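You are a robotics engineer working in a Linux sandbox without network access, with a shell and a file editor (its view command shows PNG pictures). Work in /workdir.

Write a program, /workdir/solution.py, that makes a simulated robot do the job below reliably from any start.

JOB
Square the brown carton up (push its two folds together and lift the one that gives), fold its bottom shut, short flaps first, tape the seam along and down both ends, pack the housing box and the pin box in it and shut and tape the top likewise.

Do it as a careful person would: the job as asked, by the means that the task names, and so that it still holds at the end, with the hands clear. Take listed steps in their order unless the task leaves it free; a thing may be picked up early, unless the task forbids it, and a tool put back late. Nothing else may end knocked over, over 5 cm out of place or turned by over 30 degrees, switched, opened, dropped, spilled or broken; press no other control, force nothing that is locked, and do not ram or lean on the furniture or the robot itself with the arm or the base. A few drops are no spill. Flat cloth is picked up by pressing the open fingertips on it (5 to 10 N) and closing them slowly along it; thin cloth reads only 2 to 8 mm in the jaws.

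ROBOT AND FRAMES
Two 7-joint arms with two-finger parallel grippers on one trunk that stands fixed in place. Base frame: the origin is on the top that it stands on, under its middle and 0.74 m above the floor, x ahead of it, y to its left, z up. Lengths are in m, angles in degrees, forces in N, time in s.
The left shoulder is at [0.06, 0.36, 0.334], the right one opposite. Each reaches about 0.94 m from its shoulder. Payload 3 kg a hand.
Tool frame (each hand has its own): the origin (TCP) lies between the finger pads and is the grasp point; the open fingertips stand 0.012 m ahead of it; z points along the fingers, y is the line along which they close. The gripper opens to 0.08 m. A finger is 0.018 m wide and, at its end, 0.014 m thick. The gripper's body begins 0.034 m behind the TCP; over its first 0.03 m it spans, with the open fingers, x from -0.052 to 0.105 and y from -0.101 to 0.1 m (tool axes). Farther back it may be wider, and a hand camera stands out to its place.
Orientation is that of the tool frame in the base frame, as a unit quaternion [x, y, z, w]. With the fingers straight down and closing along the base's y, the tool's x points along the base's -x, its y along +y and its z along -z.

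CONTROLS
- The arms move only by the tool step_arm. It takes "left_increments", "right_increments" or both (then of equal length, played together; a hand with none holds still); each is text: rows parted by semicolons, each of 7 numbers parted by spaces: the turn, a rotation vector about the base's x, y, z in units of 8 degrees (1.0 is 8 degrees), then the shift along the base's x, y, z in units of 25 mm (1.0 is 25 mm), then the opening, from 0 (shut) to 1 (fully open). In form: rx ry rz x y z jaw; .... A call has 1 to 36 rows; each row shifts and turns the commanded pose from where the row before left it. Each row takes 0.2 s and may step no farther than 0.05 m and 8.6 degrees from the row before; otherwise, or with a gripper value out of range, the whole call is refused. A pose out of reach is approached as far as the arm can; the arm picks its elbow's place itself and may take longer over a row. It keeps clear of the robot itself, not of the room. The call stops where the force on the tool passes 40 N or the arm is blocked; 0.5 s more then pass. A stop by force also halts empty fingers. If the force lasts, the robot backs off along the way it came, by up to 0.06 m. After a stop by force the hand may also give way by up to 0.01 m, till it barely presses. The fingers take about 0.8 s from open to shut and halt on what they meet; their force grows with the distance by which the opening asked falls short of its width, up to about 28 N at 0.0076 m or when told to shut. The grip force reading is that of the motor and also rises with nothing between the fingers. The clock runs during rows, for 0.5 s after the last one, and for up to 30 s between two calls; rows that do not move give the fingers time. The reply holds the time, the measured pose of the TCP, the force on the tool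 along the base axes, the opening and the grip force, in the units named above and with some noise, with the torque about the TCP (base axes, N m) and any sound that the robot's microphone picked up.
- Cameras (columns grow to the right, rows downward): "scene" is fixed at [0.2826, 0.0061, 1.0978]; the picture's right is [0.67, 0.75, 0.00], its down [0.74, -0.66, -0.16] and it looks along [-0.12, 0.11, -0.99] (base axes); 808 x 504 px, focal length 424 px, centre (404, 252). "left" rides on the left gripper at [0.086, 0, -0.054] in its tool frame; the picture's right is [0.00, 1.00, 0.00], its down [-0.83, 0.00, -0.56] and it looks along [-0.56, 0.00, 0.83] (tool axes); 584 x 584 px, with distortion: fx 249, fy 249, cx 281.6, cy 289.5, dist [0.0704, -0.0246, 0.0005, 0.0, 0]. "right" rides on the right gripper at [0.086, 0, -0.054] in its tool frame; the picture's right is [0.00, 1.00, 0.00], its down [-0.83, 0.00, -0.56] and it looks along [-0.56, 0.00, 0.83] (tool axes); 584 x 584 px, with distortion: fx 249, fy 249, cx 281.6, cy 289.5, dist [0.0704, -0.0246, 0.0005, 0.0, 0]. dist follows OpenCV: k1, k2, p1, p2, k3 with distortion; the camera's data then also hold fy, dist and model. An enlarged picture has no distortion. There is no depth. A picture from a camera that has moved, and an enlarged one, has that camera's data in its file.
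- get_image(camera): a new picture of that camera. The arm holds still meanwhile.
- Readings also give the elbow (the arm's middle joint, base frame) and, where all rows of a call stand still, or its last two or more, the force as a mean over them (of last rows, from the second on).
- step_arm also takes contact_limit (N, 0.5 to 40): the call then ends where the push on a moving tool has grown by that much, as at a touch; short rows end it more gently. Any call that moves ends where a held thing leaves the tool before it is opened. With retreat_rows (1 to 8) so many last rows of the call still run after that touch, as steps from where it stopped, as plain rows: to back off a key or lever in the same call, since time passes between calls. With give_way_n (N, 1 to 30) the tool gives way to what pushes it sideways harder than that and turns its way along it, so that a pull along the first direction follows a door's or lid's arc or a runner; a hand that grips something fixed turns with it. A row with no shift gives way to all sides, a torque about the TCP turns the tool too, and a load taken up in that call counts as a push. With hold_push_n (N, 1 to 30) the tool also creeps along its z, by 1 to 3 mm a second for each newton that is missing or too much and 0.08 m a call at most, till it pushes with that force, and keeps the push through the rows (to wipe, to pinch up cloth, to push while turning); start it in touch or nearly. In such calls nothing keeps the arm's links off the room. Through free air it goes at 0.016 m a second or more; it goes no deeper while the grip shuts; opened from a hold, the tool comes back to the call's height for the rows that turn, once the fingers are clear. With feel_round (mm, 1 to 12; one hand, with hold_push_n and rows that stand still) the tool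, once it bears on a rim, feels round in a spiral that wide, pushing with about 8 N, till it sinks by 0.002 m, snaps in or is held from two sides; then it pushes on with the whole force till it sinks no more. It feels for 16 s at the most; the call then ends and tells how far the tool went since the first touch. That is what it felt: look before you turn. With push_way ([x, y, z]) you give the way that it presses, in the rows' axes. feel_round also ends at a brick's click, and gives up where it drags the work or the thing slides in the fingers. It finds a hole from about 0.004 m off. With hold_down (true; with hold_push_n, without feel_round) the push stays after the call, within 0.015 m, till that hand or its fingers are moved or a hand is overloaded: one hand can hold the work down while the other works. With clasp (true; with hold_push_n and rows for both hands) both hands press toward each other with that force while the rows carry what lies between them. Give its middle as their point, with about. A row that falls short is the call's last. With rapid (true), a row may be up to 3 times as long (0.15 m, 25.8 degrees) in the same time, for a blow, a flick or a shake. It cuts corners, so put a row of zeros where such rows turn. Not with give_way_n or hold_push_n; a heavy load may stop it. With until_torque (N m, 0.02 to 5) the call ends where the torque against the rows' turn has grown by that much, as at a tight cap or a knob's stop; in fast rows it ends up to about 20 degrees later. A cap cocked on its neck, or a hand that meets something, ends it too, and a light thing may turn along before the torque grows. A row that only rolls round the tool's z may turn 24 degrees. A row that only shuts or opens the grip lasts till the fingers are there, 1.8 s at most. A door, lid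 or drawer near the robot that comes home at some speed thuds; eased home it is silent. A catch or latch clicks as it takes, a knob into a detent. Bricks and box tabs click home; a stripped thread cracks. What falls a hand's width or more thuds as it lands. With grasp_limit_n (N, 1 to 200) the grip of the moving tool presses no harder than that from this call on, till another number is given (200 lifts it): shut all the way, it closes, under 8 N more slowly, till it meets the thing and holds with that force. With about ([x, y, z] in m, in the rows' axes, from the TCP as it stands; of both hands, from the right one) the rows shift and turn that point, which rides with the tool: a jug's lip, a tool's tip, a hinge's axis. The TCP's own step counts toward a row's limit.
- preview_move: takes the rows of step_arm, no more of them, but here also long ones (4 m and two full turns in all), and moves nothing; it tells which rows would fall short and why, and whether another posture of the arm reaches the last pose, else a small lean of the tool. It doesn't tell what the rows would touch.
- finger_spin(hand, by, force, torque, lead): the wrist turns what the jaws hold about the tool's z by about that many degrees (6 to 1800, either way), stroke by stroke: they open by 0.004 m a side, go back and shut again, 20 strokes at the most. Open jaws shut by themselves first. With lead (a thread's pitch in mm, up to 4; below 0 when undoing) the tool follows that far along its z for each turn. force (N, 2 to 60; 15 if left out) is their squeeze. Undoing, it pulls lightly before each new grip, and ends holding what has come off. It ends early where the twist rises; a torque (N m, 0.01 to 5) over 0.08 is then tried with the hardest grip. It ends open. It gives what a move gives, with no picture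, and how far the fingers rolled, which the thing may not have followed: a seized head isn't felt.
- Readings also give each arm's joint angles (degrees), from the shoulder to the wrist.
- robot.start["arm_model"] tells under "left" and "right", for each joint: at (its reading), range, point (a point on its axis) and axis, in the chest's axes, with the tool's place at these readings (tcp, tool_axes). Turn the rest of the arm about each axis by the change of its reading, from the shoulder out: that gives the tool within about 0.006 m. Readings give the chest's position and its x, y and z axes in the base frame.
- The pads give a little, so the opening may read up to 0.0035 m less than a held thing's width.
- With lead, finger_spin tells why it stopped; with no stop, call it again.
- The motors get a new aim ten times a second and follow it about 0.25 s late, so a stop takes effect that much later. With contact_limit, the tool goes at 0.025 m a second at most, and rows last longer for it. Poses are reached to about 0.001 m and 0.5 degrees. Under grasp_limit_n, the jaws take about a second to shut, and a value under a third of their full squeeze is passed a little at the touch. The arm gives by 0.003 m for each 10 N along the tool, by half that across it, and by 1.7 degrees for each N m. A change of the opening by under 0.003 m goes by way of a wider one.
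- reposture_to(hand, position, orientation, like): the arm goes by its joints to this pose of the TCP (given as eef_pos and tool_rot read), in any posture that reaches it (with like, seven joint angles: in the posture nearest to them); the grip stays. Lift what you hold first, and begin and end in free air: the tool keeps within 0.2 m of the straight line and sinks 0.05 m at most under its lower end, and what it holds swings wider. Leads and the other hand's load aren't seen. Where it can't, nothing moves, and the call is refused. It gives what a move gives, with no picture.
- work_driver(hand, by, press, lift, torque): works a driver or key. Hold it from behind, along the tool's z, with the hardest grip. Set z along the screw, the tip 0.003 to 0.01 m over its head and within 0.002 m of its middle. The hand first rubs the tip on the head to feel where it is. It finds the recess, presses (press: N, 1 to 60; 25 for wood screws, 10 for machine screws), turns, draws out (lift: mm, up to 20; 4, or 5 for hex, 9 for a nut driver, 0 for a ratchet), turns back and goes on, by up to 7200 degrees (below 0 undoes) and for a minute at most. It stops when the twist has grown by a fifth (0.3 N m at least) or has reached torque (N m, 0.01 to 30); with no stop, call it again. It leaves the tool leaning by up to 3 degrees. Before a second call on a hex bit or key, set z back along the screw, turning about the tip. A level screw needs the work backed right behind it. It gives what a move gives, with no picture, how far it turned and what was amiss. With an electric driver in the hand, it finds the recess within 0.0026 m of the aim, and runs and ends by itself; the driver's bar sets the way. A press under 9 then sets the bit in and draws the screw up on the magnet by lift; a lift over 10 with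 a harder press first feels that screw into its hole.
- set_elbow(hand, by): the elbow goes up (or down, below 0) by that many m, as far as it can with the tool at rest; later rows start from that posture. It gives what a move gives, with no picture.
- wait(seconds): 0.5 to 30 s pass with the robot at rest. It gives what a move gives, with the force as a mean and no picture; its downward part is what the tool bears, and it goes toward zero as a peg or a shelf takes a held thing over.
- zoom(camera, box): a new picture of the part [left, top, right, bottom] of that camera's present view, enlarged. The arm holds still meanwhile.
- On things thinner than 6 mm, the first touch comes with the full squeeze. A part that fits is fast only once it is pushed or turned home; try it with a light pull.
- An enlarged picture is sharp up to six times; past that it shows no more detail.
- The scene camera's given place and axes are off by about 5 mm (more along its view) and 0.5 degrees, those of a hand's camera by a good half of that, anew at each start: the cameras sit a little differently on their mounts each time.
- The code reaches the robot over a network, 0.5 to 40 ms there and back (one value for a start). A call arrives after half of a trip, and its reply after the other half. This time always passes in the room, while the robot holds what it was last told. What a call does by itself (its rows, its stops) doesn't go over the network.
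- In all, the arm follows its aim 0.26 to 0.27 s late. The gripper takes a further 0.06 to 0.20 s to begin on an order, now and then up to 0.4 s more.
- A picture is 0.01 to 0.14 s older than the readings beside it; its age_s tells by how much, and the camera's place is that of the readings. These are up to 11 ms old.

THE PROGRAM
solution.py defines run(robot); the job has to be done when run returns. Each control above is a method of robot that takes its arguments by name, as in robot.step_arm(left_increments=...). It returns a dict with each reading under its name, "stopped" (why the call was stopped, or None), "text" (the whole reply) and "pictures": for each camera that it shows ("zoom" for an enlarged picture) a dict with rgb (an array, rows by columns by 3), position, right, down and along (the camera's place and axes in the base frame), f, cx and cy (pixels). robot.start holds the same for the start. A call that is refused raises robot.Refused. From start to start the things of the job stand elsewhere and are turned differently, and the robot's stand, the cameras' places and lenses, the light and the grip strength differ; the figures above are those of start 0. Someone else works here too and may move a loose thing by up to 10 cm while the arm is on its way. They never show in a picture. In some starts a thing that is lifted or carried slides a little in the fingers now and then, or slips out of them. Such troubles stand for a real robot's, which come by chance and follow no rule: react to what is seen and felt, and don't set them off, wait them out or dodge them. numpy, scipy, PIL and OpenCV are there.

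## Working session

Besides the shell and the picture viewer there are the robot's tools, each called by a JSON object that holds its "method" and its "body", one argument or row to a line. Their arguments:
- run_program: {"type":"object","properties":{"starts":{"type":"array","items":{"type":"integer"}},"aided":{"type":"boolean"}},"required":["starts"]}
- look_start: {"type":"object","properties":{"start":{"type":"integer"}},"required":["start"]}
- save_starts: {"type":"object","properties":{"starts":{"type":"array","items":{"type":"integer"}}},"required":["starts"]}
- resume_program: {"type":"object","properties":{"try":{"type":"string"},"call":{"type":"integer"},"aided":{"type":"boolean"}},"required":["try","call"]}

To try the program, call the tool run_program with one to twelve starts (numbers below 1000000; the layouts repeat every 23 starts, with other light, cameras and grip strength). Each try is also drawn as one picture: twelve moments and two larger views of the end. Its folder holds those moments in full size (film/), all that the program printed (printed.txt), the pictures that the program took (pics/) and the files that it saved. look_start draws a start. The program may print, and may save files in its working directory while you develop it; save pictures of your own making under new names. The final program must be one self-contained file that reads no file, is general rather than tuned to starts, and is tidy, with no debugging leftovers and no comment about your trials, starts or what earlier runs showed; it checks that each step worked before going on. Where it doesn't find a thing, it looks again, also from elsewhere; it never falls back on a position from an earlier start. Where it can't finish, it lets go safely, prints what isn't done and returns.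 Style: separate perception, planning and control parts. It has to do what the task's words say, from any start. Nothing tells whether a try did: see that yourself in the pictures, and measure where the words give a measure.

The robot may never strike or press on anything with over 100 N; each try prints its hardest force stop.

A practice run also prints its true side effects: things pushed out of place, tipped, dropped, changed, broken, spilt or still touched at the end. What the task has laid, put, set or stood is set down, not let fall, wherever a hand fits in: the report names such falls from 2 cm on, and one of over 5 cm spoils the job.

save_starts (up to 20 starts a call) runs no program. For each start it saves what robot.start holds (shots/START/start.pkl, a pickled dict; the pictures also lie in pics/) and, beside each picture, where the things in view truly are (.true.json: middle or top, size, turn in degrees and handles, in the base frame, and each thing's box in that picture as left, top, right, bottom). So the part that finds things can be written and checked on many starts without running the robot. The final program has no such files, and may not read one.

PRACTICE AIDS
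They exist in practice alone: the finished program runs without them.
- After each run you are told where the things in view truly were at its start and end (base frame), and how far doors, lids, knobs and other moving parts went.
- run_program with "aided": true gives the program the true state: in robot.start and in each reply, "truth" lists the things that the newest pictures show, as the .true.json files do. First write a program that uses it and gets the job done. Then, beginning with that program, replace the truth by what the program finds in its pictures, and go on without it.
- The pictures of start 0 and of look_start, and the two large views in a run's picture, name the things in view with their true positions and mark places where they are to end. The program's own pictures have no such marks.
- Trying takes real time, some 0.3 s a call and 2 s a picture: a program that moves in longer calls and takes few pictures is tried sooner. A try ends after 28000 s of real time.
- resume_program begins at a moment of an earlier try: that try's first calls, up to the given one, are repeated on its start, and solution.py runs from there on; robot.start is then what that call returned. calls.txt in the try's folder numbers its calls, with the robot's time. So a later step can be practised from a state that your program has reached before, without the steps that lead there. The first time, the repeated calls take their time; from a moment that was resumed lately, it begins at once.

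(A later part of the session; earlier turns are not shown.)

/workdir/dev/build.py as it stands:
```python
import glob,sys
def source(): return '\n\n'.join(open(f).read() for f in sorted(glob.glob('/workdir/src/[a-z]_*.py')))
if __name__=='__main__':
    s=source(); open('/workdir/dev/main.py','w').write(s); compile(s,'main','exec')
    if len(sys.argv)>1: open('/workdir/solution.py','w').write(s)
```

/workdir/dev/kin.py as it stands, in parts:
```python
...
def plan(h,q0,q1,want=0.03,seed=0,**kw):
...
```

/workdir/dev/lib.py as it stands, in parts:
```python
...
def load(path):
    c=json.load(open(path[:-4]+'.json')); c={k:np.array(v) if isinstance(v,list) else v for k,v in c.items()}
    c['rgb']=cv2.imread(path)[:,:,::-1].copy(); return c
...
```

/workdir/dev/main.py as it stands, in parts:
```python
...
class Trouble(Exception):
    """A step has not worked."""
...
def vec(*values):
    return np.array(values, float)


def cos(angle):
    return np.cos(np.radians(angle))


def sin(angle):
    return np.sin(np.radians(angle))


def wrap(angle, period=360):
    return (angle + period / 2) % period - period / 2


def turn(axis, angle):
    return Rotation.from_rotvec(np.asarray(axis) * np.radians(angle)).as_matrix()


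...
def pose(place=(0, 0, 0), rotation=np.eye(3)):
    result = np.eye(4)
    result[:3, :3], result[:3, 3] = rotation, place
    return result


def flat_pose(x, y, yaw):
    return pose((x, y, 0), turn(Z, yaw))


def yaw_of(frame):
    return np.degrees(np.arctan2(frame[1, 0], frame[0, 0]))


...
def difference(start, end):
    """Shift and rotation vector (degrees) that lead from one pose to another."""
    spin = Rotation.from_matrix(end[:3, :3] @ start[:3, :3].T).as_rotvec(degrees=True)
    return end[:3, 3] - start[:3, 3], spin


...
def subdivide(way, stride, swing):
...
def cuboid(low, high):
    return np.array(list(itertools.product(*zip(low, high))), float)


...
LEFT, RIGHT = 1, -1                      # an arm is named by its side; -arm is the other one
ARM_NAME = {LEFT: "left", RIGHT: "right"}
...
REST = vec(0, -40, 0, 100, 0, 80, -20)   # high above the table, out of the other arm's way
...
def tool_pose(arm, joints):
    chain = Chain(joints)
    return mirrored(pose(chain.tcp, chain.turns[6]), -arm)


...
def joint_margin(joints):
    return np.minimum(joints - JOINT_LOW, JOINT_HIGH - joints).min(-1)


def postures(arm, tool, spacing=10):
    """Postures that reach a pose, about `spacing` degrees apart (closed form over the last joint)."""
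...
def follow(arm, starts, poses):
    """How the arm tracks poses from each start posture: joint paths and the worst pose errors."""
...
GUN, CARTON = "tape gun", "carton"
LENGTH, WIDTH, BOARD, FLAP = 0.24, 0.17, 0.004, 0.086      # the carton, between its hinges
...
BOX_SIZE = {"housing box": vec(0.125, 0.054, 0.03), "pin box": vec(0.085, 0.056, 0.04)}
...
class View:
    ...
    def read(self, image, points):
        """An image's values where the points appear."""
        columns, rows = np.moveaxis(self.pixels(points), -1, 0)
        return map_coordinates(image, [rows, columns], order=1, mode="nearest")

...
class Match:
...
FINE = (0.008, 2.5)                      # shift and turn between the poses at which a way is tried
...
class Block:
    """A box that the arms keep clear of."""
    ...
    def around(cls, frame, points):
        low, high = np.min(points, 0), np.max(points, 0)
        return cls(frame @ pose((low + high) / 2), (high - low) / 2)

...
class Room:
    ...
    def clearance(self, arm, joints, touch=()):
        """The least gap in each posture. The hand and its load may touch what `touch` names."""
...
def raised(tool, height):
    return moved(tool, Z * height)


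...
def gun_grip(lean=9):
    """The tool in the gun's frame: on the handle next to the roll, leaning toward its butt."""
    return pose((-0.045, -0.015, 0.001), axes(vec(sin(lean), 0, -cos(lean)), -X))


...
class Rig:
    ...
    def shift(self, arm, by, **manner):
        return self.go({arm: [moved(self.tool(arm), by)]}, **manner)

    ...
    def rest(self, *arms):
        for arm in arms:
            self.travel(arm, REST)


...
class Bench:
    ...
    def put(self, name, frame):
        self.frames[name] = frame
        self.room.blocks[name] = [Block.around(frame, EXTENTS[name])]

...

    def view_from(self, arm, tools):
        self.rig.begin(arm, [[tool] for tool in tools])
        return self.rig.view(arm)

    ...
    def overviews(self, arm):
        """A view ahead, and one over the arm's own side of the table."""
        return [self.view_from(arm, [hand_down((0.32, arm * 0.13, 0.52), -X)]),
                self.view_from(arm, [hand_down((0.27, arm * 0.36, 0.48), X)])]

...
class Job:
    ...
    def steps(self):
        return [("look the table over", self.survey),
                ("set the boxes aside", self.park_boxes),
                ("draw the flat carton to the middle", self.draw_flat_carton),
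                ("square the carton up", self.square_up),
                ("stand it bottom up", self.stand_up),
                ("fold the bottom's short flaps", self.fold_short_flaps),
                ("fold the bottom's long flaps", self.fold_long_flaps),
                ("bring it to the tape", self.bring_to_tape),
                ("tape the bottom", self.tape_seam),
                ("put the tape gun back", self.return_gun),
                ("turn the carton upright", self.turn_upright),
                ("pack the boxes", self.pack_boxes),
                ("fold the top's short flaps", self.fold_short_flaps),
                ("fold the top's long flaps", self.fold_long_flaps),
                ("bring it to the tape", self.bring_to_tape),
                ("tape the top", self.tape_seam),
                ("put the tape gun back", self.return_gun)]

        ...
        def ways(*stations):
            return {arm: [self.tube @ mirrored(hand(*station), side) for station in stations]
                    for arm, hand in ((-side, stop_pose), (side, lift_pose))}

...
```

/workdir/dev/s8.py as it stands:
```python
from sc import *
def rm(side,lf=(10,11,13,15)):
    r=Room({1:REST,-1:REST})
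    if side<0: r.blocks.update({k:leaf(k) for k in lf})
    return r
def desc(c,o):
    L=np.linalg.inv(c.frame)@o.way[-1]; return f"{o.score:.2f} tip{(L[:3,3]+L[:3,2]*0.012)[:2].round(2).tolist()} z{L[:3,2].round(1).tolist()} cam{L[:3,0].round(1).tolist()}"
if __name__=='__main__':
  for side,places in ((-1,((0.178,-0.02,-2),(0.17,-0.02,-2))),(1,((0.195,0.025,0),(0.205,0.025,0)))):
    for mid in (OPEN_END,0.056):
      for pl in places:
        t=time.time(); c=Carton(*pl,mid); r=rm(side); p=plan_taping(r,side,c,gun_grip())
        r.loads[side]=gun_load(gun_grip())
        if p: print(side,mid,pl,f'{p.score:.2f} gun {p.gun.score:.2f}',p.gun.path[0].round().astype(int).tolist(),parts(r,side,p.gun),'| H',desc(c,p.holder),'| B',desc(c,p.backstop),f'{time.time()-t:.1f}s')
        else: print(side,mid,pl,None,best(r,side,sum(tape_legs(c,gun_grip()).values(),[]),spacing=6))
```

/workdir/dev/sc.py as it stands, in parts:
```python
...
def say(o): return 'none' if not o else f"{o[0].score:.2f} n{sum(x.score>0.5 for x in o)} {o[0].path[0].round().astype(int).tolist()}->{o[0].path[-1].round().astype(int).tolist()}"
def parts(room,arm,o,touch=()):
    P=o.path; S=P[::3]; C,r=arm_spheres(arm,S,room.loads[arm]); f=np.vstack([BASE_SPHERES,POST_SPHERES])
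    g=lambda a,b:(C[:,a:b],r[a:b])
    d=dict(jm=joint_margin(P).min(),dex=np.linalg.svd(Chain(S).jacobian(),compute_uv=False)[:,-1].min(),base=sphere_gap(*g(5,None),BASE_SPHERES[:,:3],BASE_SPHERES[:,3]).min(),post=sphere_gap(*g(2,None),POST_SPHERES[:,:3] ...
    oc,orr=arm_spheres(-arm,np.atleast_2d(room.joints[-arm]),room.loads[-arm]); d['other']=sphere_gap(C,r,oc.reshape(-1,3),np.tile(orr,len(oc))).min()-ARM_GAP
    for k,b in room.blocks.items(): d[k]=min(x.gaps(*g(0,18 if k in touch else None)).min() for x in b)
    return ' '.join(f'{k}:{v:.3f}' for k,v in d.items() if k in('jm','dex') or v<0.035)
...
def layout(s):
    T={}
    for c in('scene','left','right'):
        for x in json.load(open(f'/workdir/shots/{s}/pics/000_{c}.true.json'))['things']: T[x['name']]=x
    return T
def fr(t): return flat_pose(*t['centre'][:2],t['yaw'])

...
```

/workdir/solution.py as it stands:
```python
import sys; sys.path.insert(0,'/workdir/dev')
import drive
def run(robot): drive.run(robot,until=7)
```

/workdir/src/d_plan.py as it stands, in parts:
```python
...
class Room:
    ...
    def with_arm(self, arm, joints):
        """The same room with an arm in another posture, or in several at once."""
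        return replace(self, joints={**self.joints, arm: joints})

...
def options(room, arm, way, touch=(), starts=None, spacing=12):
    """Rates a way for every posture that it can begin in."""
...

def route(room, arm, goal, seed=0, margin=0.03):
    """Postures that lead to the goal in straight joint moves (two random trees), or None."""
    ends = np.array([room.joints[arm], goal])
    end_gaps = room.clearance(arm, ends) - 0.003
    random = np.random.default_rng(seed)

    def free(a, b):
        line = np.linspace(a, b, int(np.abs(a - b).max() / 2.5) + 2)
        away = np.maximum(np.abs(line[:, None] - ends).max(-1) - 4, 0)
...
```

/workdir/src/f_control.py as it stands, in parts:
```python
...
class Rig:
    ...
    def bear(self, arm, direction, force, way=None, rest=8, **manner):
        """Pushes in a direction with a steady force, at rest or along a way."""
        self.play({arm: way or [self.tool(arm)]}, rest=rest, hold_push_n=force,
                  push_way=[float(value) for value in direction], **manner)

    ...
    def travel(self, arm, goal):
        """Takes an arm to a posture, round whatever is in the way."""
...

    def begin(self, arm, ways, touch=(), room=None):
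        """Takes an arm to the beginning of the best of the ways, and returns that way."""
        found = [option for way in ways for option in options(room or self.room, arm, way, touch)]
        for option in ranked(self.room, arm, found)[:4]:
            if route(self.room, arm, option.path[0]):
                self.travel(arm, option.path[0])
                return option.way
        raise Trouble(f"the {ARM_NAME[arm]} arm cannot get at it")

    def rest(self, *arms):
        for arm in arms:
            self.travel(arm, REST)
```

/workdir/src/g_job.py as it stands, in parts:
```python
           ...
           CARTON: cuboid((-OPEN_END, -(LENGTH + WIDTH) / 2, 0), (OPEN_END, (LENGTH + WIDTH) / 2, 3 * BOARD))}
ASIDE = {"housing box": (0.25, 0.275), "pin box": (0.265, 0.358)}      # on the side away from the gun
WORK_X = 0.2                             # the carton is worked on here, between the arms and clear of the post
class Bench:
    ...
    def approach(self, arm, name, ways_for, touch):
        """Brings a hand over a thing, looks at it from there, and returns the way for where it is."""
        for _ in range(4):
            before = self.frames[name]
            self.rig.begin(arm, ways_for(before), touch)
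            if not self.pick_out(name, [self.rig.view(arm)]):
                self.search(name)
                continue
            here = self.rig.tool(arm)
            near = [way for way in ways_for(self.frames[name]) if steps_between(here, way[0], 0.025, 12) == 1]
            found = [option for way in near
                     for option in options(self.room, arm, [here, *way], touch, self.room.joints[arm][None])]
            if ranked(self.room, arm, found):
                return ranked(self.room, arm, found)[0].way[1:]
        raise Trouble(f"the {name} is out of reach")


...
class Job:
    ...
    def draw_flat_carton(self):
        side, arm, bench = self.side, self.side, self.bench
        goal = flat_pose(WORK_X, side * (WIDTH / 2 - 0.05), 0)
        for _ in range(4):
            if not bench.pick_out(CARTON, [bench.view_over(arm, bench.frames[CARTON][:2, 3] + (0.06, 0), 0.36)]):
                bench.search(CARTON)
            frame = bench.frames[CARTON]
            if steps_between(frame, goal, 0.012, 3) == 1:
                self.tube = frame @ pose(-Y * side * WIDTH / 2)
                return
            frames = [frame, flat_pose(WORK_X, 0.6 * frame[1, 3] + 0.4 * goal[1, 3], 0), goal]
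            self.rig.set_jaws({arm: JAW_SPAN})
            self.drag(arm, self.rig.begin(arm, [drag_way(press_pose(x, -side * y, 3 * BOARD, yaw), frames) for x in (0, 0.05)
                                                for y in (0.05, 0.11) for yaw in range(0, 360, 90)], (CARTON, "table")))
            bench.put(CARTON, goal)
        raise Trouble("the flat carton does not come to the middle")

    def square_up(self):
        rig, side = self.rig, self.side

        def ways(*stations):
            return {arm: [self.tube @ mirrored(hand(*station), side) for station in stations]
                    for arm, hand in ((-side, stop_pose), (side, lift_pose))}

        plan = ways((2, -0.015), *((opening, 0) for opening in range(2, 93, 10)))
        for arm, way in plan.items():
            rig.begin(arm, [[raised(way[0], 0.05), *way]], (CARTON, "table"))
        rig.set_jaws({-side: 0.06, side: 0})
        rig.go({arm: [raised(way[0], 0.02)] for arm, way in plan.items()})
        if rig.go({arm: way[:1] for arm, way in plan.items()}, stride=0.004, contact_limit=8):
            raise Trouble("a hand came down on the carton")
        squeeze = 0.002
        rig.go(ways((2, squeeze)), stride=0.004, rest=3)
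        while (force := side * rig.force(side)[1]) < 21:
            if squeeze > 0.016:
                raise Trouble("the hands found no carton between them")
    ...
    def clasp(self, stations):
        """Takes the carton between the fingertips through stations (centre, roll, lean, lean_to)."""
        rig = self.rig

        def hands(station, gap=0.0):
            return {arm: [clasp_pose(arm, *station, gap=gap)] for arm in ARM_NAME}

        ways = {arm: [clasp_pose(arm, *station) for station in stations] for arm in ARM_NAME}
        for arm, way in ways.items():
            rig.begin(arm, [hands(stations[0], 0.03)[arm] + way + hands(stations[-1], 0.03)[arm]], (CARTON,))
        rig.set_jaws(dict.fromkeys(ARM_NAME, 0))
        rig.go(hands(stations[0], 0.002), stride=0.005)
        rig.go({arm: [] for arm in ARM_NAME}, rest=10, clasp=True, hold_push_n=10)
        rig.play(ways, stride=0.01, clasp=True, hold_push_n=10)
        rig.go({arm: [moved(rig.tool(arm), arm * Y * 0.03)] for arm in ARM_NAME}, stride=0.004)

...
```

{"method": "run_program", "body": {
  "starts": [0,15],
  "aided": true
}}

```text
start 0: the program ran to its end; ended at 118 s after 68 calls; force stops 0; side effects: none; picture: runs/051_start0/film.png
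truly, at the start (base frame, m): housing box middle [0.196, -0.172, 0.015], turned -57.0 degrees; brown carton inside top [0.16, 0.165, 0.089], turned 90.0 degrees; pin box middle [0.043, -0.122, 0.02], turned -80.0 degrees; brown carton back bottom flap middle [0.209, 0.335, 0.012], turned to 0.0 degrees (shut 90.0, open 0.0)
truly, at the end (base frame, m): housing box middle [0.251, -0.274, 0.015], turned -179.0 degrees; brown carton inside top [0.16, 0.165, 0.089], turned 90.0 degrees; pin box middle [0.263, -0.358, 0.02], turned 1.0 degrees; brown carton back bottom flap middle [0.209, 0.335, 0.012], turned to 0.0 degrees (shut 90.0, open 0.0); brown carton front bottom flap middle [0.209, 0.165, 0.002], turned to 0.0 degrees (shut 90.0, open 0.0); brown carton back wall middle [0.115, 0.335, 0.012], turned to 178.0 degrees (shut 90.0, open 0.0); brown carton left bottom flap middle [0.205, 0.13, 0.009], turned to 0.0 degrees (shut 90.0, open 0.0); brown carton left wall middle [0.115, 0.13, 0.009], turned to 2.0 degrees (shut 90.0, open 0.0); brown carton back top flap middle [0.021, 0.335, 0.012], turned to 0.0 degrees (shut 90.0, open 0.0); brown carton front top flap middle [0.021, 0.165, 0.002], turned to 0.0 degrees (shut 90.0, open 0.0); brown carton left top flap middle [0.025, 0.13, 0.009], turned to 0.0 degrees (shut 90.0, open 0.0)
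truly, parts that move: brown carton back bottom flap turns from 90 (shut) to 0 (open) degrees: 0 at the start, 0 to 0 on the way, 0 at the end; brown carton left bottom flap turns from 90 (shut) to 0 (open) degrees: 0 at the start, 0 to 0 on the way, 0 at the end; brown carton front bottom flap turns from 90 (shut) to 0 (open) degrees: 0 at the start, 0 to 0 on the way, 0 at the end; brown carton left wall turns from 90 (shut) to 0 (open) degrees: 2 at the start, 2 to 2 on the way, 2 at the end; brown carton left top flap turns from 90 (shut) to 0 (open) degrees: 0 at the start, 0 to 0 on the way, 0 at the end; brown carton front top flap turns from 90 (shut) to 0 (open) degrees: 0 at the start, 0 to 0 on the way, 0 at the end; brown carton back wall turns from 90 (shut) to 0 (open) degrees: 178 at the start, 178 to 178 on the way, 178 at the end; brown carton back top flap turns from 90 (shut) to 0 (open) degrees: 0 at the start, 0 to 0 on the way, 0 at the end
== 0 look the table over call 0 t 0
== 1 set the boxes aside call 21 t 34
   [27|pic5] find_box [0.198, -0.171, 122.659] a1.00 v1.00 | housingbox:[0.196, -0.172, 0.015],-57.0
   [38|pic6] find_box [0.043, -0.124, 99.271] a1.00 v1.00 | pinbox:[0.043, -0.122, 0.02],-80.0
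   [45] plan left 0.29 [-8, 60, 87, 131, -68, 69, -143]
   [47|pic7] find_box [0.198, -0.125, 98.977] a0.91 v1.00 | pinbox:[0.198, -0.122, 0.02],-80.0
   [47] plan left 0.24 [-9, 58, 87, 131, -67, 67, -144]
   [47] plan left 0.24 [-9, 58, 87, 131, -67, 67, -144]
== 2 draw the flat carton to the middle call 54 t 103
   [58|pic8] find_flat_carton [0.116, 0.247, -0.515] a0.79 v0.72 | :[0.115, 0.165, 0.002],90.0 fB:0 fT:0 inside:[0.16, 0.165, 0.089],90.0 kB:0 kT:0 kW:178 lB:0 lT:0 lW:2
   [59] plan left NONE best -0.29
Trouble: the left arm cannot get at it.
   [61|pic9] find_flat_carton [0.116, 0.247, -0.529] a0.78 v0.72 | :[0.115, 0.165, 0.002],90.0 fB:0 fT:0 inside:[0.16, 0.165, 0.089],90.0 kB:0 kT:0 kW:178 lB:0 lT:0 lW:2
   [62] plan left NONE best -0.30
Trouble: the left arm cannot get at it.
   [64|pic10] find_flat_carton [0.116, 0.247, -0.532] a0.77 v0.72 | :[0.115, 0.165, 0.002],90.0 fB:0 fT:0 inside:[0.16, 0.165, 0.089],90.0 kB:0 kT:0 kW:178 lB:0 lT:0 lW:2
   [65] plan left NONE best -0.27
Trouble: the left arm cannot get at it.
   [67|pic11] find_flat_carton [0.116, 0.247, -0.532] a0.79 v0.72 | :[0.115, 0.165, 0.002],90.0 fB:0 fT:0 inside:[0.16, 0.165, 0.089],90.0 kB:0 kT:0 kW:178 lB:0 lT:0 lW:2
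   [68] plan left NONE best -0.30
Trouble: the left arm cannot get at it.
FAILED     return step()
  File "/workdir/dev/main.py", line 1269, in draw_flat_carton
    self.drag(arm, self.rig.begin(arm, [drag_way(press_pose(x, -side * y, 3 * BOARD, yaw), frames) for x in (0, 0.05)
                   ~~~~~~~~~~~~~~^^^^^^^^^^^^^^^^^^^^^^^^^^^^^^^^^^^^^^^^^^^^^^^^^^^^^^^^^^^^^^^^^^^^^^^^^^^^^^^^^^^^
                                        for y in (0.05, 0.11) for yaw in range(0, 360, 90)], (CARTON, "table")))
                                        ^^^^^^^^^^^^^^^^^^^^^^^^^^^^^^^^^^^^^^^^^^^^^^^^^^^^^^^^^^^^^^^^^^^^^^^
  File "/workdir/dev/main.py", line 1047, in begin
    raise Trouble(f"the {ARM_NAME[arm]} arm cannot get at it")
main.Trouble: the left arm cannot get at it

start 15: the program ran to its end; ended at 196 s after 107 calls; force stops 0; side effects: none; picture: runs/051_start15/film.png
truly, at the start (base frame, m): housing box middle [0.043, 0.199, 0.015], turned -159.0 degrees; brown carton inside top [0.124, -0.112, 0.089], turned -80.0 degrees; pin box middle [0.192, 0.217, 0.02], turned -22.0 degrees; leaflet middle [0.49, -0.091, 0.133], turned -76.0 degrees; brown carton back top flap middle [0.289, -0.256, 0.012], turned to 0.0 degrees (shut 90.0, open 0.0); clipboard middle [0.5, 0.38, 0.009], turned -84.0 degrees; red tape gun middle [0.246, -0.492, 0.029], turned 3.0 degrees; brown carton back wall middle [0.196, -0.272, 0.012], turned to 178.0 degrees (shut 90.0, open 0.0); brown carton front top flap middle [0.26, -0.088, 0.002], turned to 0.0 degrees (shut 90.0, open 0.0); brown carton left top flap middle [0.25, -0.054, 0.009], turned to 0.0 degrees (shut 90.0, open 0.0)
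truly, at the end (base frame, m): brown carton middle [0.168, -0.104, 0.002], turned -80.0 degrees; housing box middle [0.205, 0.147, 0.015], turned -159.0 degrees; brown carton inside top [0.124, -0.112, 0.089], turned -80.0 degrees; pin box middle [0.268, 0.358, 0.02], turned 0.0 degrees; brown carton left top flap middle [0.25, -0.054, 0.009], turned to 0.0 degrees (shut 90.0, open 0.0); brown carton left wall middle [0.162, -0.069, 0.009], turned to 2.0 degrees (shut 90.0, open 0.0); brown carton front top flap middle [0.26, -0.088, 0.002], turned to 0.0 degrees (shut 90.0, open 0.0); brown carton left bottom flap middle [0.073, -0.085, 0.009], turned to 0.0 degrees (shut 90.0, open 0.0); brown carton front bottom flap middle [0.075, -0.12, 0.002], turned to 0.0 degrees (shut 90.0, open 0.0); leaflet middle [0.49, -0.091, 0.133], turned -76.0 degrees; clipboard middle [0.5, 0.38, 0.009], turned -84.0 degrees; brown carton back top flap middle [0.289, -0.256, 0.012], turned to 0.0 degrees (shut 90.0, open 0.0)
truly, parts that move: brown carton back top flap turns from 90 (shut) to 0 (open) degrees: 0 at the start, 0 to 0 on the way, 0 at the end; brown carton back wall turns from 90 (shut) to 0 (open) degrees: 178 at the start, 178 to 178 on the way, 178 at the end; brown carton front top flap turns from 90 (shut) to 0 (open) degrees: 0 at the start, 0 to 0 on the way, 0 at the end; brown carton left top flap turns from 90 (shut) to 0 (open) degrees: 0 at the start, 0 to 0 on the way, 0 at the end; brown carton back bottom flap turns from 90 (shut) to 0 (open) degrees: 0 at the start, 0 to 0 on the way, 0 at the end; brown carton left wall turns from 90 (shut) to 0 (open) degrees: 2 at the start, 2 to 2 on the way, 2 at the end; brown carton front bottom flap turns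 from 90 (shut) to 0 (open) degrees: 0 at the start, 0 to 0 on the way, 0 at the end; brown carton left bottom flap turns from 90 (shut) to 0 (open) degrees: 0 at the start, 0 to 0 on the way, 0 at the end
== 0 look the table over call 0 t 0
== 1 set the boxes aside call 20 t 34
   [21] plan right 0.49 [10, 67, 83, 112, -71, 76, -40]
   [25|pic5] find_box [0.188, 0.217, 158.269] a1.00 v1.00 | pinbox:[0.192, 0.217, 0.02],-22.0
   [25] plan right 0.46 [10, 64, 81, 112, -68, 73, -41]
   [25] plan right 0.46 [10, 64, 81, 112, -68, 73, -41]
   [37|pic6] find_box [0.039, 0.204, 21.29] a1.00 v0.96 | housingbox:[0.043, 0.199, 0.015],-159.0
   [44] plan right NONE best -0.13
Trouble: the right arm cannot get at it.
   [46] plan right 0.46 [33, 77, 79, 70, -74, 85, -79]
   [50|pic7] find_box [0.265, 0.356, 180.651] a1.00 v1.00 | pinbox:[0.267, 0.357, 0.02],1.0
   [50] plan right 0.46 [34, 74, 75, 70, -69, 82, -80]
   [50] plan right 0.46 [34, 74, 75, 70, -69, 82, -80]
   [59|pic8] find_box [0.197, 0.143, 21.078] a0.99 v1.00 | housingbox:[0.202, 0.145, 0.015],-159.0
   [66] plan right NONE best -0.13
Trouble: the right arm cannot get at it.
   [68] plan right 0.46 [33, 77, 79, 70, -74, 85, -79]
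   [70|pic9] find_box [0.266, 0.355, 180.197] a1.00 v1.00 | pinbox:[0.269, 0.357, 0.02],0.0
   [70] plan right 0.48 [34, 74, 75, 70, -69, 83, -80]
   [70] plan right 0.48 [34, 74, 75, 70, -69, 83, -80]
   [79|pic10] find_box [0.199, 0.143, 21.229] a1.00 v0.97 | housingbox:[0.204, 0.146, 0.015],-159.0
   [86] plan right NONE best -0.13
Trouble: the right arm cannot get at it.
   [88] plan right 0.46 [33, 77, 79, 70, -74, 85, -79]
   [90|pic11] find_box [0.267, 0.356, 179.852] a1.00 v1.00 | pinbox:[0.27, 0.358, 0.02],0.0
   [90] plan right 0.48 [34, 74, 75, 70, -70, 82, -79]
   [90] plan right 0.48 [34, 74, 75, 70, -70, 82, -79]
   [99|pic12] find_box [0.2, 0.144, 21.316] a0.98 v0.96 | housingbox:[0.205, 0.146, 0.015],-159.0
   [106] plan right NONE best -0.13
Trouble: the right arm cannot get at it.
FAILED   File "/workdir/dev/main.py", line 1231, in carry_box
    above, pick, lifted, over, put, away = self.bench.approach(arm, name, grip_ways, touch)
                                           ~~~~~~~~~~~~~~~~~~~^^^^^^^^^^^^^^^^^^^^^^^^^^^^^
  File "/workdir/dev/main.py", line 1133, in approach
    self.rig.begin(arm, ways_for(before), touch)
    ~~~~~~~~~~~~~~^^^^^^^^^^^^^^^^^^^^^^^^^^^^^^
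  File "/workdir/dev/main.py", line 1047, in begin
    raise Trouble(f"the {ARM_NAME[arm]} arm cannot get at it")
main.Trouble: the right arm cannot get at it
```

```bash
cd /workdir
cat > dev/dry.py <<'E'
"""kinematic dry run"""
import main,pickle,sys,traceback,inspect
from sc import *
LOG=[]
def caller():
    return '/'.join(f.function for f in inspect.stack(0)[2:9][::-1] if f.filename.endswith('main.py') and f.function not in('attempt','go','shift','begin','approach','view_from'))
class Bot:
    Refused=KeyError
    def __init__(s,k): s.start=pickle.load(open(f'/workdir/shots/{k}/start.pkl','rb'))
class FRig(Rig):
    def tool(s,arm): return tool_pose(arm,s.room.joints[arm])
    def force(s,arm):
        c=caller()
        if 'square_up' in c: return vec(0,arm*22,0)
        return vec(0,0,4)
    def opening(s,arm):
        c=caller(); return 0.053 if 'box' in c else 0.022 if 'gun' in c else 0.015
    def view(s,arm=None): return None
    def _swing(s,arm,goal,most): s.room.joints[arm]=np.array(goal,float)
    def feel(s,arm,by,**k): s.shift(arm,np.array(by)*0.55); return True
    def play(s,ways,**k):
        for arm,way in ways.items():
            T=[s.tool(arm)]
            for a,b in zip(way,way[1:]):
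                sh,sp=difference(a,b); T.append(pose(T[-1][:3,3]+sh,turn(sp,1)@T[-1][:3,:3]))
            if len(T)<2: continue
            P,e=follow(arm,s.room.joints[arm][None],subdivide(T,*FINE)); P=P[0]
            g=s.room.clearance(arm,P,('table',*s.room.blocks)).min() if len(ways)==1 else 1
            if e[0]>0.005 or joint_margin(P).min()<2 or g<0: LOG.append(f'!{caller()} err{e[0]:.3f} jm{joint_margin(P).min():.0f} gap{g:.3f}')
            s.room.joints[arm]=P[-1]
        return False
def truth(k):
    T=layout(k); side=1 if T['housing box']['centre'][1]<0 else -1
    F={n:fr(T[n]) for n in BOX_SIZE}
    import json,os
    G=json.load(open('/workdir/dev/layouts.json'))[str(k)]
    F[GUN]=flat_pose(*G['gun']); F[CARTON]=flat_pose(*G['flat'])
    return side,F,G.get('leaf')
def leafblock(x,y,yaw): return [Block.around(flat_pose(x,y,yaw+90)@pose((-0.0965,0,0),turn(Y,28)),cuboid((-0.008,-0.25,0),(0.05,0.25,0.3)))]
def dry(k,upto=99,first=0):
    side,F,lf=truth(k); main.Rig=FRig; job=Job(Bot(k)); b=job.bench
    def survey():
        for arm in ARM_NAME: b.overviews(arm)
        for n,f in F.items(): b.put(n,f)
        if lf: job.room.blocks['leaflet']=leafblock(*lf)
        return side
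    b.survey=survey; b.pick_out=lambda n,v:True
    main.fit_tube=lambda v,f,s,o:Match(vec(*f[:2,3],yaw_of(f),o),1,1)
    main.fit_carton=lambda v,g:(g,Match(0,1,1))
    main.print=lambda *a,**k:LOG.append('plan %.2f'%a[1]) if a[0]=='plan' else None
    def ranked(room,arm,found):
        r=RK(room,arm,found)
        if not r or r[0].score<0.3:
            o=r[0] if r else max(found,key=lambda o:o.score,default=None)
            LOG.append(f'{caller()} {o.score:.2f} '+parts(room,arm,o,('table',CARTON)) if o else caller()+' none')
        return r
    main.ranked=ranked; LOG.clear(); t=time.time()
    for i,(name,step) in enumerate(job.steps()[:upto]):
        n=len(LOG)
        try: step()
        except Trouble as e: LOG.append(f'FAIL {i} {name}: {e}'); break
    print(f'== {k} side {side} {time.time()-t:.0f}s',*dict.fromkeys(LOG),sep='\n   ',flush=True)
    return job
RK=main.ranked
if __name__=='__main__':
    for k in sys.argv[1].split(','): dry(int(k),int(sys.argv[2]) if len(sys.argv)>2 else 99)
E
cd dev; python3 - <<'E'
from sc import *
import glob
for s in range(23):
    T=layout(s); print(s,[ (k.replace('brown carton','C'),v.get('centre'),v.get('yaw')) for k,v in T.items() if 'gun' in k or 'leaf' in k or k=='brown carton' or 'inside' in k])
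print(sorted(glob.glob('../runs/046*')))
E
```

```text
0 [('C inside', None, 90.0)]
1 [('C inside', None, 90.0)]
2 [('C inside', None, -90.0), ('leaflet', [0.529, -0.25, 0.133], -90.0), ('red tape gun', [0.164, -0.586, 0.029], 10.0)]
3 [('C inside', None, -100.0), ('leaflet', [0.559, -0.073, 0.133], -87.0)]
4 [('C inside', None, -72.0), ('leaflet', [0.537, -0.137, 0.133], -85.0)]
5 [('C inside', None, -89.0), ('leaflet', [0.523, -0.193, 0.133], -91.0), ('red tape gun', [0.243, -0.574, 0.029], -3.0)]
6 [('C inside', None, 90.0)]
7 [('C inside', None, 90.0)]
8 [('C inside', None, 90.0)]
9 [('C inside', None, -90.0), ('leaflet', [0.529, -0.25, 0.133], -90.0), ('red tape gun', [0.164, -0.586, 0.029], 10.0)]
10 [('C inside', None, -76.0), ('leaflet', [0.498, -0.187, 0.133], -78.0), ('red tape gun', [0.227, -0.554, 0.029], 27.0)]
11 [('C inside', None, -77.0), ('leaflet', [0.471, -0.053, 0.133], -87.0)]
12 [('C inside', None, -81.0), ('leaflet', [0.566, -0.134, 0.133], -90.0), ('red tape gun', [0.255, -0.6, 0.029], 34.0)]
13 [('C inside', None, -86.0), ('leaflet', [0.453, -0.284, 0.133], -93.0)]
14 [('C inside', None, -90.0), ('leaflet', [0.529, -0.25, 0.133], -90.0), ('red tape gun', [0.164, -0.586, 0.029], 10.0)]
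15 [('C inside', None, -80.0), ('leaflet', [0.49, -0.091, 0.133], -76.0), ('red tape gun', [0.246, -0.492, 0.029], 3.0)]
16 [('C inside', None, 90.0)]
17 [('C inside', None, 90.0)]
18 [('C inside', None, 90.0)]
19 [('C inside', None, 90.0)]
20 [('C inside', None, 90.0)]
21 [('C inside', None, -90.0), ('red tape gun', [0.164, -0.586, 0.029], 10.0), ('leaflet', [0.529, -0.25, 0.133], -90.0)]
22 [('C inside', None, 90.0)]
['../runs/046_start0', '../runs/046_start10', '../runs/046_start11', '../runs/046_start13', '../runs/046_start15', '../runs/046_start17', '../runs/046_start2', '../runs/046_start21', '../runs/046_start7', '../runs/046_start9']
```

```bash
cd /workdir/dev; python3 - <<'E'
from sc import *
import glob,pickle,json,drive
G={}
for s in range(23):
    T=layout(s); i=T['brown carton inside']; yaw=i['yaw']; c=vec(*i['top'][:2])-0.045*vec(sin(yaw),-cos(yaw))+0.085*vec(cos(yaw),sin(yaw))
    g=dict(flat=[*c.round(3),wrap(yaw,90)])
    if 'leaflet' in T: g['leaf']=[*T['leaflet']['centre'][:2],T['leaflet']['yaw']]
    gun=None
    if 'red tape gun' in T: gun=[*T['red tape gun']['centre'][:2],T['red tape gun']['yaw']]
    else:
        for f in glob.glob(f'../runs/046_start{s}/pics/*.true.json'):
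            for t in json.load(open(f))['things']:
                if 'gun' in t['name']: gun=[*t['centre'][:2],t['yaw']]
        for f in glob.glob(f'../runs/046_start{s}/state_1.pkl'):
            if not gun:
                F=pickle.load(open(f,'rb'))[2].bench.frames['tape gun']; gun=[*F[:2,3].round(3),round(yaw_of(F))]
    print(s,np.array(g['flat']),gun)
    g['gun']=gun or ([0.08,0.56,190] if yaw>0 else [0.2,-0.56,10]); G[s]=g
json.dump(G,open('layouts.json','w'),default=float)
E
cd ..; python3 - <<'E'
s=open('src/g_job.py').read()
s=s.replace('(0.25, 0.275), "pin box": (0.265, 0.358)','(0.25, 0.268), "pin box": (0.265, 0.358)')
s=s.replace("side, arm, bench = self.side, self.side, self.bench","side, arm, bench = self.side, -self.side, self.bench")
s=s.replace("goal = flat_pose(WORK_X, side * (WIDTH / 2 - 0.05), 0)\n","goal = flat_pose(WORK_X, side * (WIDTH / 2 - 0.04), 0)\n        self.rig.rest(side)\n")
open('src/g_job.py','w').write(s)
E
python3 dev/build.py; cd dev; (python3 dry.py 0 > /tmp/a.txt 2>&1 & python3 dry.py 15 > /tmp/b.txt 2>&1; wait); cat /tmp/a.txt /tmp/b.txt
```

```text
Traceback (most recent call last):
  File "/workdir/dev/dry.py", line 66, in <module>
    for k in sys.argv[1].split(','): dry(int(k),int(sys.argv[2]) if len(sys.argv)>2 else 99)
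                                     ~~~^^^^^^^^^^^^^^^^^^^^^^^^^^^^^^^^^^^^^^^^^^^^^^^^^^^^
  File "/workdir/dev/dry.py", line 41, in dry
    side,F,lf=truth(k); main.Rig=FRig; job=Job(Bot(k)); b=job.bench
              ~~~~~^^^
  File "/workdir/dev/dry.py", line 36, in truth
    G=json.load(open('/workdir/dev/layouts.json'))[str(k)]
                ~~~~^^^^^^^^^^^^^^^^^^^^^^^^^^^^^
FileNotFoundError: [Errno 2] No such file or directory: '/workdir/dev/layouts.json'
Traceback (most recent call last):
  File "/workdir/dev/dry.py", line 66, in <module>
    for k in sys.argv[1].split(','): dry(int(k),int(sys.argv[2]) if len(sys.argv)>2 else 99)
                                     ~~~^^^^^^^^^^^^^^^^^^^^^^^^^^^^^^^^^^^^^^^^^^^^^^^^^^^^
  File "/workdir/dev/dry.py", line 41, in dry
    side,F,lf=truth(k); main.Rig=FRig; job=Job(Bot(k)); b=job.bench
              ~~~~~^^^
  File "/workdir/dev/dry.py", line 36, in truth
    G=json.load(open('/workdir/dev/layouts.json'))[str(k)]
                ~~~~^^^^^^^^^^^^^^^^^^^^^^^^^^^^^
FileNotFoundError: [Errno 2] No such file or directory: '/workdir/dev/layouts.json'Traceback (most recent call last):
  File "<stdin>", line 16, in <module>
AttributeError: 'Job' object has no attribute 'bench'
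```

```bash
cd /workdir/dev; python3 - <<'E'
from sc import *
import glob,pickle,json,drive
G={}
for s in range(23):
    T=layout(s); i=T['brown carton inside']; yaw=i['yaw']; c=vec(*i['top'][:2])-0.045*vec(sin(yaw),-cos(yaw))+0.085*vec(cos(yaw),sin(yaw))
    g=dict(flat=[*c.round(3),wrap(yaw,90)])
    if 'leaflet' in T: g['leaf']=[*T['leaflet']['centre'][:2],T['leaflet']['yaw']]
    gun=None
    if 'red tape gun' in T: gun=[*T['red tape gun']['centre'][:2],T['red tape gun']['yaw']]
    else:
        for f in glob.glob(f'../runs/04*_start{s}/pics/*.true.json'):
            for t in json.load(open(f))['things']:
                if 'gun' in t['name'] and t['centre'][2]<0.03: gun=[*t['centre'][:2],t['yaw']]
    print(s,np.array(g['flat']),gun,end='; ')
    g['gun']=gun or ([0.08,0.56,190] if yaw>0 else [0.2,-0.56,10]); G[s]=g
json.dump(G,open('layouts.json','w'),default=float)
E
(python3 dry.py 0 > /tmp/a.txt 2>&1 & python3 dry.py 15 > /tmp/b.txt 2>&1; wait); cat /tmp/a.txt /tmp/b.txt
```

```text
0 [0.115 0.25  0.   ] None; 1 [0.115 0.2   0.   ] None; 2 [ 0.135 -0.25   0.   ] [0.164, -0.586, 10.0]; 3 [  0.131  -0.153 -10.   ] None; 4 [ 0.206 -0.167 18.   ] None; 5 [ 0.146 -0.258  1.   ] [0.243, -0.574, -3.0]; 6 [0.115 0.2   0.   ] None; 7 [0.115 0.2   0.   ] None; 8 [0.115 0.2   0.   ] None; 9 [ 0.135 -0.25   0.   ] [0.164, -0.586, 10.0]; 10 [ 0.159 -0.21  14.   ] [0.227, -0.554, 27.0]; 11 [ 0.222 -0.179 13.   ] None; 12 [ 0.192 -0.223  9.   ] [0.255, -0.6, 34.0]; 13 [ 0.135 -0.17   4.   ] None; 14 [ 0.135 -0.25   0.   ] [0.164, -0.586, 10.0]; 15 [ 0.183 -0.188 10.   ] [0.246, -0.492, 3.0]; 16 [0.115 0.25  0.   ] None; 17 [0.115 0.2   0.   ] None; 18 [0.115 0.2   0.   ] None; 19 [0.115 0.25  0.   ] None; 20 [0.115 0.2   0.   ] None; 21 [ 0.135 -0.25   0.   ] [0.164, -0.586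, 10.0]; 22 [0.115 0.2   0.   ] None; == 0 side 1 2s
   square_up -0.52 jm:5.374 dex:0.054 htab:0.027 other:-0.005
   FAIL 3 square the carton up: the left arm cannot get at it
== 15 side -1 9s
   park_boxes/carry_box 0.10 jm:41.180 dex:0.097 base:0.020 other:0.030 housing box:-0.010 pin box:0.003
   park_boxes/carry_box 0.10 jm:41.180 dex:0.097 base:0.020 other:0.032 housing box:-0.002 pin box:0.003
   stand_up/clasp 0.20 jm:5.842 dex:0.120 base:0.015 htab:0.034 housing box:0.006 pin box:0.015
   plan 0.85
   FAIL 8 tape the bottom: the long flaps do not shut
```

```bash
cd /workdir; python3 - <<'E'
s=open('src/d_plan.py').read()
s=s.replace('''def route(room''','''def paired(room, ways, touch):
    """The best options for ways that both arms go together, or None."""
    def score(pair):
        gaps = room.with_arm(RIGHT, pair[RIGHT].path[::-10]).clearance(LEFT, pair[LEFT].path[::-10], touch)
        return min(0.9, gaps.min() / 0.03, *(option.score for option in pair.values()))

    found = [ranked(room, arm, options(room.with_arm(-arm, REST), arm, way, touch, spacing=8))[:8] for arm, way in ways.items()]
    best = max((dict(zip(ways, pair)) for pair in itertools.product(*found)), key=score, default=None)
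    return best if best and score(best) > 0 else None


def route(room''')
open('src/d_plan.py','w').write(s)
s=open('src/f_control.py').read()
s=s.replace('''    def begin(self, arm, ways, touch=(), room=None):''','''    def begin(self, arm, ways, touch=()):''').replace("options(room or self.room,","options(self.room,")
s=s.replace('''    def rest(self, *arms):''','''    def begin_both(self, ways, touch):
        pair = paired(self.room, ways, touch)
        if not pair:
            raise Trouble("the arms cannot both get at it")
        self.rest(list(pair)[1])
        for arm, option in pair.items():
            self.travel(arm, option.path[0])

    def rest(self, *arms):''')
open('src/f_control.py','w').write(s)
s=open('src/g_job.py').read()
s=s.replace('''        for arm, way in plan.items():
            rig.begin(arm, [[raised(way[0], 0.05), *way]], (CARTON, "table"))
''','''        rig.begin_both({arm: [raised(way[0], 0.05), *way] for arm, way in plan.items()}, (CARTON, "table"))
''')
s=s.replace('''        for arm, way in ways.items():
            rig.begin(arm, [hands(stations[0], 0.03)[arm] + way + hands(stations[-1], 0.03)[arm]], (CARTON,))
''','''        rig.begin_both({arm: hands(stations[0], 0.03)[arm] + way + hands(stations[-1], 0.03)[arm]
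                        for arm, way in ways.items()}, (CARTON,))
''')
open('src/g_job.py','w').write(s)
s=open('dev/dry.py').read()
s=s.replace("    def play(s,","    def bear(s,arm,d,f,way=None,**k):\n        if k.get('hold_down'): s.shift(arm,-Z*0.006)\n        if way: s.play({arm:way})\n    def play(s,")
open('dev/dry.py','w').write(s)
E
cat > dev/d2.sh <<'E'
cd /workdir; python3 dev/build.py; cd dev; export OMP_NUM_THREADS=1 OPENBLAS_NUM_THREADS=1
(python3 dry.py $1 $3 > /tmp/a.txt 2>&1 & python3 dry.py $2 $3 > /tmp/b.txt 2>&1; wait); cat /tmp/a.txt /tmp/b.txt
E
sh dev/d2.sh 0 15
```

```text
== 0 side 1 9s
   stand_up/clasp/begin_both/paired 0.20 jm:5.809 dex:0.116 base:0.014 htab:0.034 housing box:0.006 pin box:0.015
   plan 0.48
   tape_seam/take_gun none
   FAIL 8 tape the bottom: the left arm cannot get at it
== 15 side -1 9s
   park_boxes/carry_box 0.10 jm:41.180 dex:0.097 base:0.020 other:0.030 housing box:-0.010 pin box:0.003
   park_boxes/carry_box 0.10 jm:41.180 dex:0.097 base:0.020 other:0.032 housing box:-0.002 pin box:0.003
   stand_up/clasp/begin_both/paired 0.20 jm:5.877 dex:0.115 base:0.015 htab:0.034 housing box:0.006 pin box:0.015
   plan 0.85
   tape_seam/take_gun -0.21 jm:-3.374 dex:0.019 base:0.014 self:0.012 tape gun:-0.030
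   FAIL 8 tape the bottom: the right arm cannot get at it
```

```bash
cd /workdir/dev; grep -h "tape gun middle" -o -r ../runs/0[1-4]*_start0/*.txt 2>/dev/null | head -2; grep -h -i "gun" ../runs/046*/printed.txt | cut -c1-150 | head -30; cat > s9.py <<'E'
from s8 import *
for side,g in ((-1,(0.246,-0.492,3)),(-1,(0.164,-0.586,10)),(-1,(0.227,-0.554,27)),(-1,(0.255,-0.6,34)),(1,(0.08,0.56,190))):
  r=rm(side)
  for lean in (9,0):
    pick=raised(flat_pose(*g),0.029)@gun_grip(lean)
    for h in (0.04,0.14):
        o=options(r,side,[raised(pick,h),pick],('table',),starts=postures(side,raised(pick,h),8))
        print(g,lean,h,say(o),parts(r,side,o[0]) if o else '')
E
python3 s9.py
```

```text
(0.246, -0.492, 3) 9 0.04 0.47 n0 [-117, 10, 73, 165, 150, -7, -197]->[-66, 14, 23, 163, 150, 2, -196] jm:8.427 dex:0.021 base:0.014 self:0.023
(0.246, -0.492, 3) 9 0.14 -0.21 n0 [1, -25, -45, 164, 158, -30, -206]->[113, -14, -156, 163, 151, 2, -198] jm:-3.374 dex:0.021 base:0.014 self:0.012
(0.246, -0.492, 3) 0 0.04 0.70 n6 [-15, 10, -42, 161, -149, -13, 90]->[-54, 15, -9, 162, -136, -3, 71] jm:11.235 dex:0.022 base:0.023
(0.246, -0.492, 3) 0 0.14 none 
(0.164, -0.586, 10) 9 0.04 0.91 n4 [-85, 14, -9, 153, -143, -18, 41]->[-99, 22, 2, 153, -136, -11, 29] jm:14.520 dex:0.038
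(0.164, -0.586, 10) 9 0.14 none 
(0.164, -0.586, 10) 0 0.04 0.94 n5 [-47, 16, -38, 152, -147, -18, 55]->[-66, 21, -21, 153, -137, -11, 41] jm:15.059 dex:0.041
(0.164, -0.586, 10) 0 0.14 none 
(0.227, -0.554, 27) 9 0.04 0.87 n7 [-69, 15, -7, 151, -146, -19, 43]->[-81, 23, 2, 151, -139, -12, 34] jm:13.913 dex:0.043
(0.227, -0.554, 27) 9 0.14 none 
(0.227, -0.554, 27) 0 0.04 0.91 n7 [-32, 16, -36, 151, -149, -19, 57]->[-49, 21, -21, 151, -140, -12, 45] jm:14.482 dex:0.045
(0.227, -0.554, 27) 0 0.14 none 
(0.255, -0.6, 34) 9 0.04 0.86 n32 [9, -82, -103, 160, -93, 71, -46]->[12, -82, -111, 158, -100, 69, -45] jm:13.762 dex:0.145 self:0.033
(0.255, -0.6, 34) 9 0.14 0.77 n16 [45, 82, -101, 161, 81, 94, -150]->[39, 81, -73, 159, 107, 84, -154] jm:12.321 dex:0.136
(0.255, -0.6, 34) 0 0.04 0.83 n31 [45, 67, -79, 161, 92, 65, -148]->[40, 68, -71, 158, 100, 62, -151] jm:13.299 dex:0.136
(0.255, -0.6, 34) 0 0.14 0.73 n14 [52, 81, -100, 162, 78, 84, -144]->[45, 80, -71, 159, 104, 73, -148] jm:11.615 dex:0.140
(0.08, 0.56, 190) 9 0.04 0.77 n10 [-72, 15, 14, 153, 150, -21, -20]->[-62, 22, 6, 153, 142, -14, -9] jm:12.263 dex:0.049
(0.08, 0.56, 190) 9 0.14 none 
(0.08, 0.56, 190) 0 0.04 0.96 n6 [-45, 13, -39, 157, -149, -15, -104]->[-72, 18, -16, 158, -137, -7, -120] jm:15.321 dex:0.032 base:0.034
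(0.08, 0.56, 190) 0 0.14 none 
```

```bash
cd /workdir; cat > solution.py <<'E'
import sys; sys.path.insert(0,'/workdir/dev')
import drive
def ex(job,P):
    print('S',job.side,{k[:3]:[*f[:2,3].round(3).tolist(),round(drive.yaw_of(f))] for k,f in job.bench.frames.items()},'leaflet' in job.room.blocks)
def run(robot): drive.run(robot,until=1,extra=ex)
E
python3 dev/sheet.py 040 2>&1 | tail -2; ls runs/04[0-4]*/pics | grep -c left
```

```text
['/workdir/runs/040_start0'] 5
0
```

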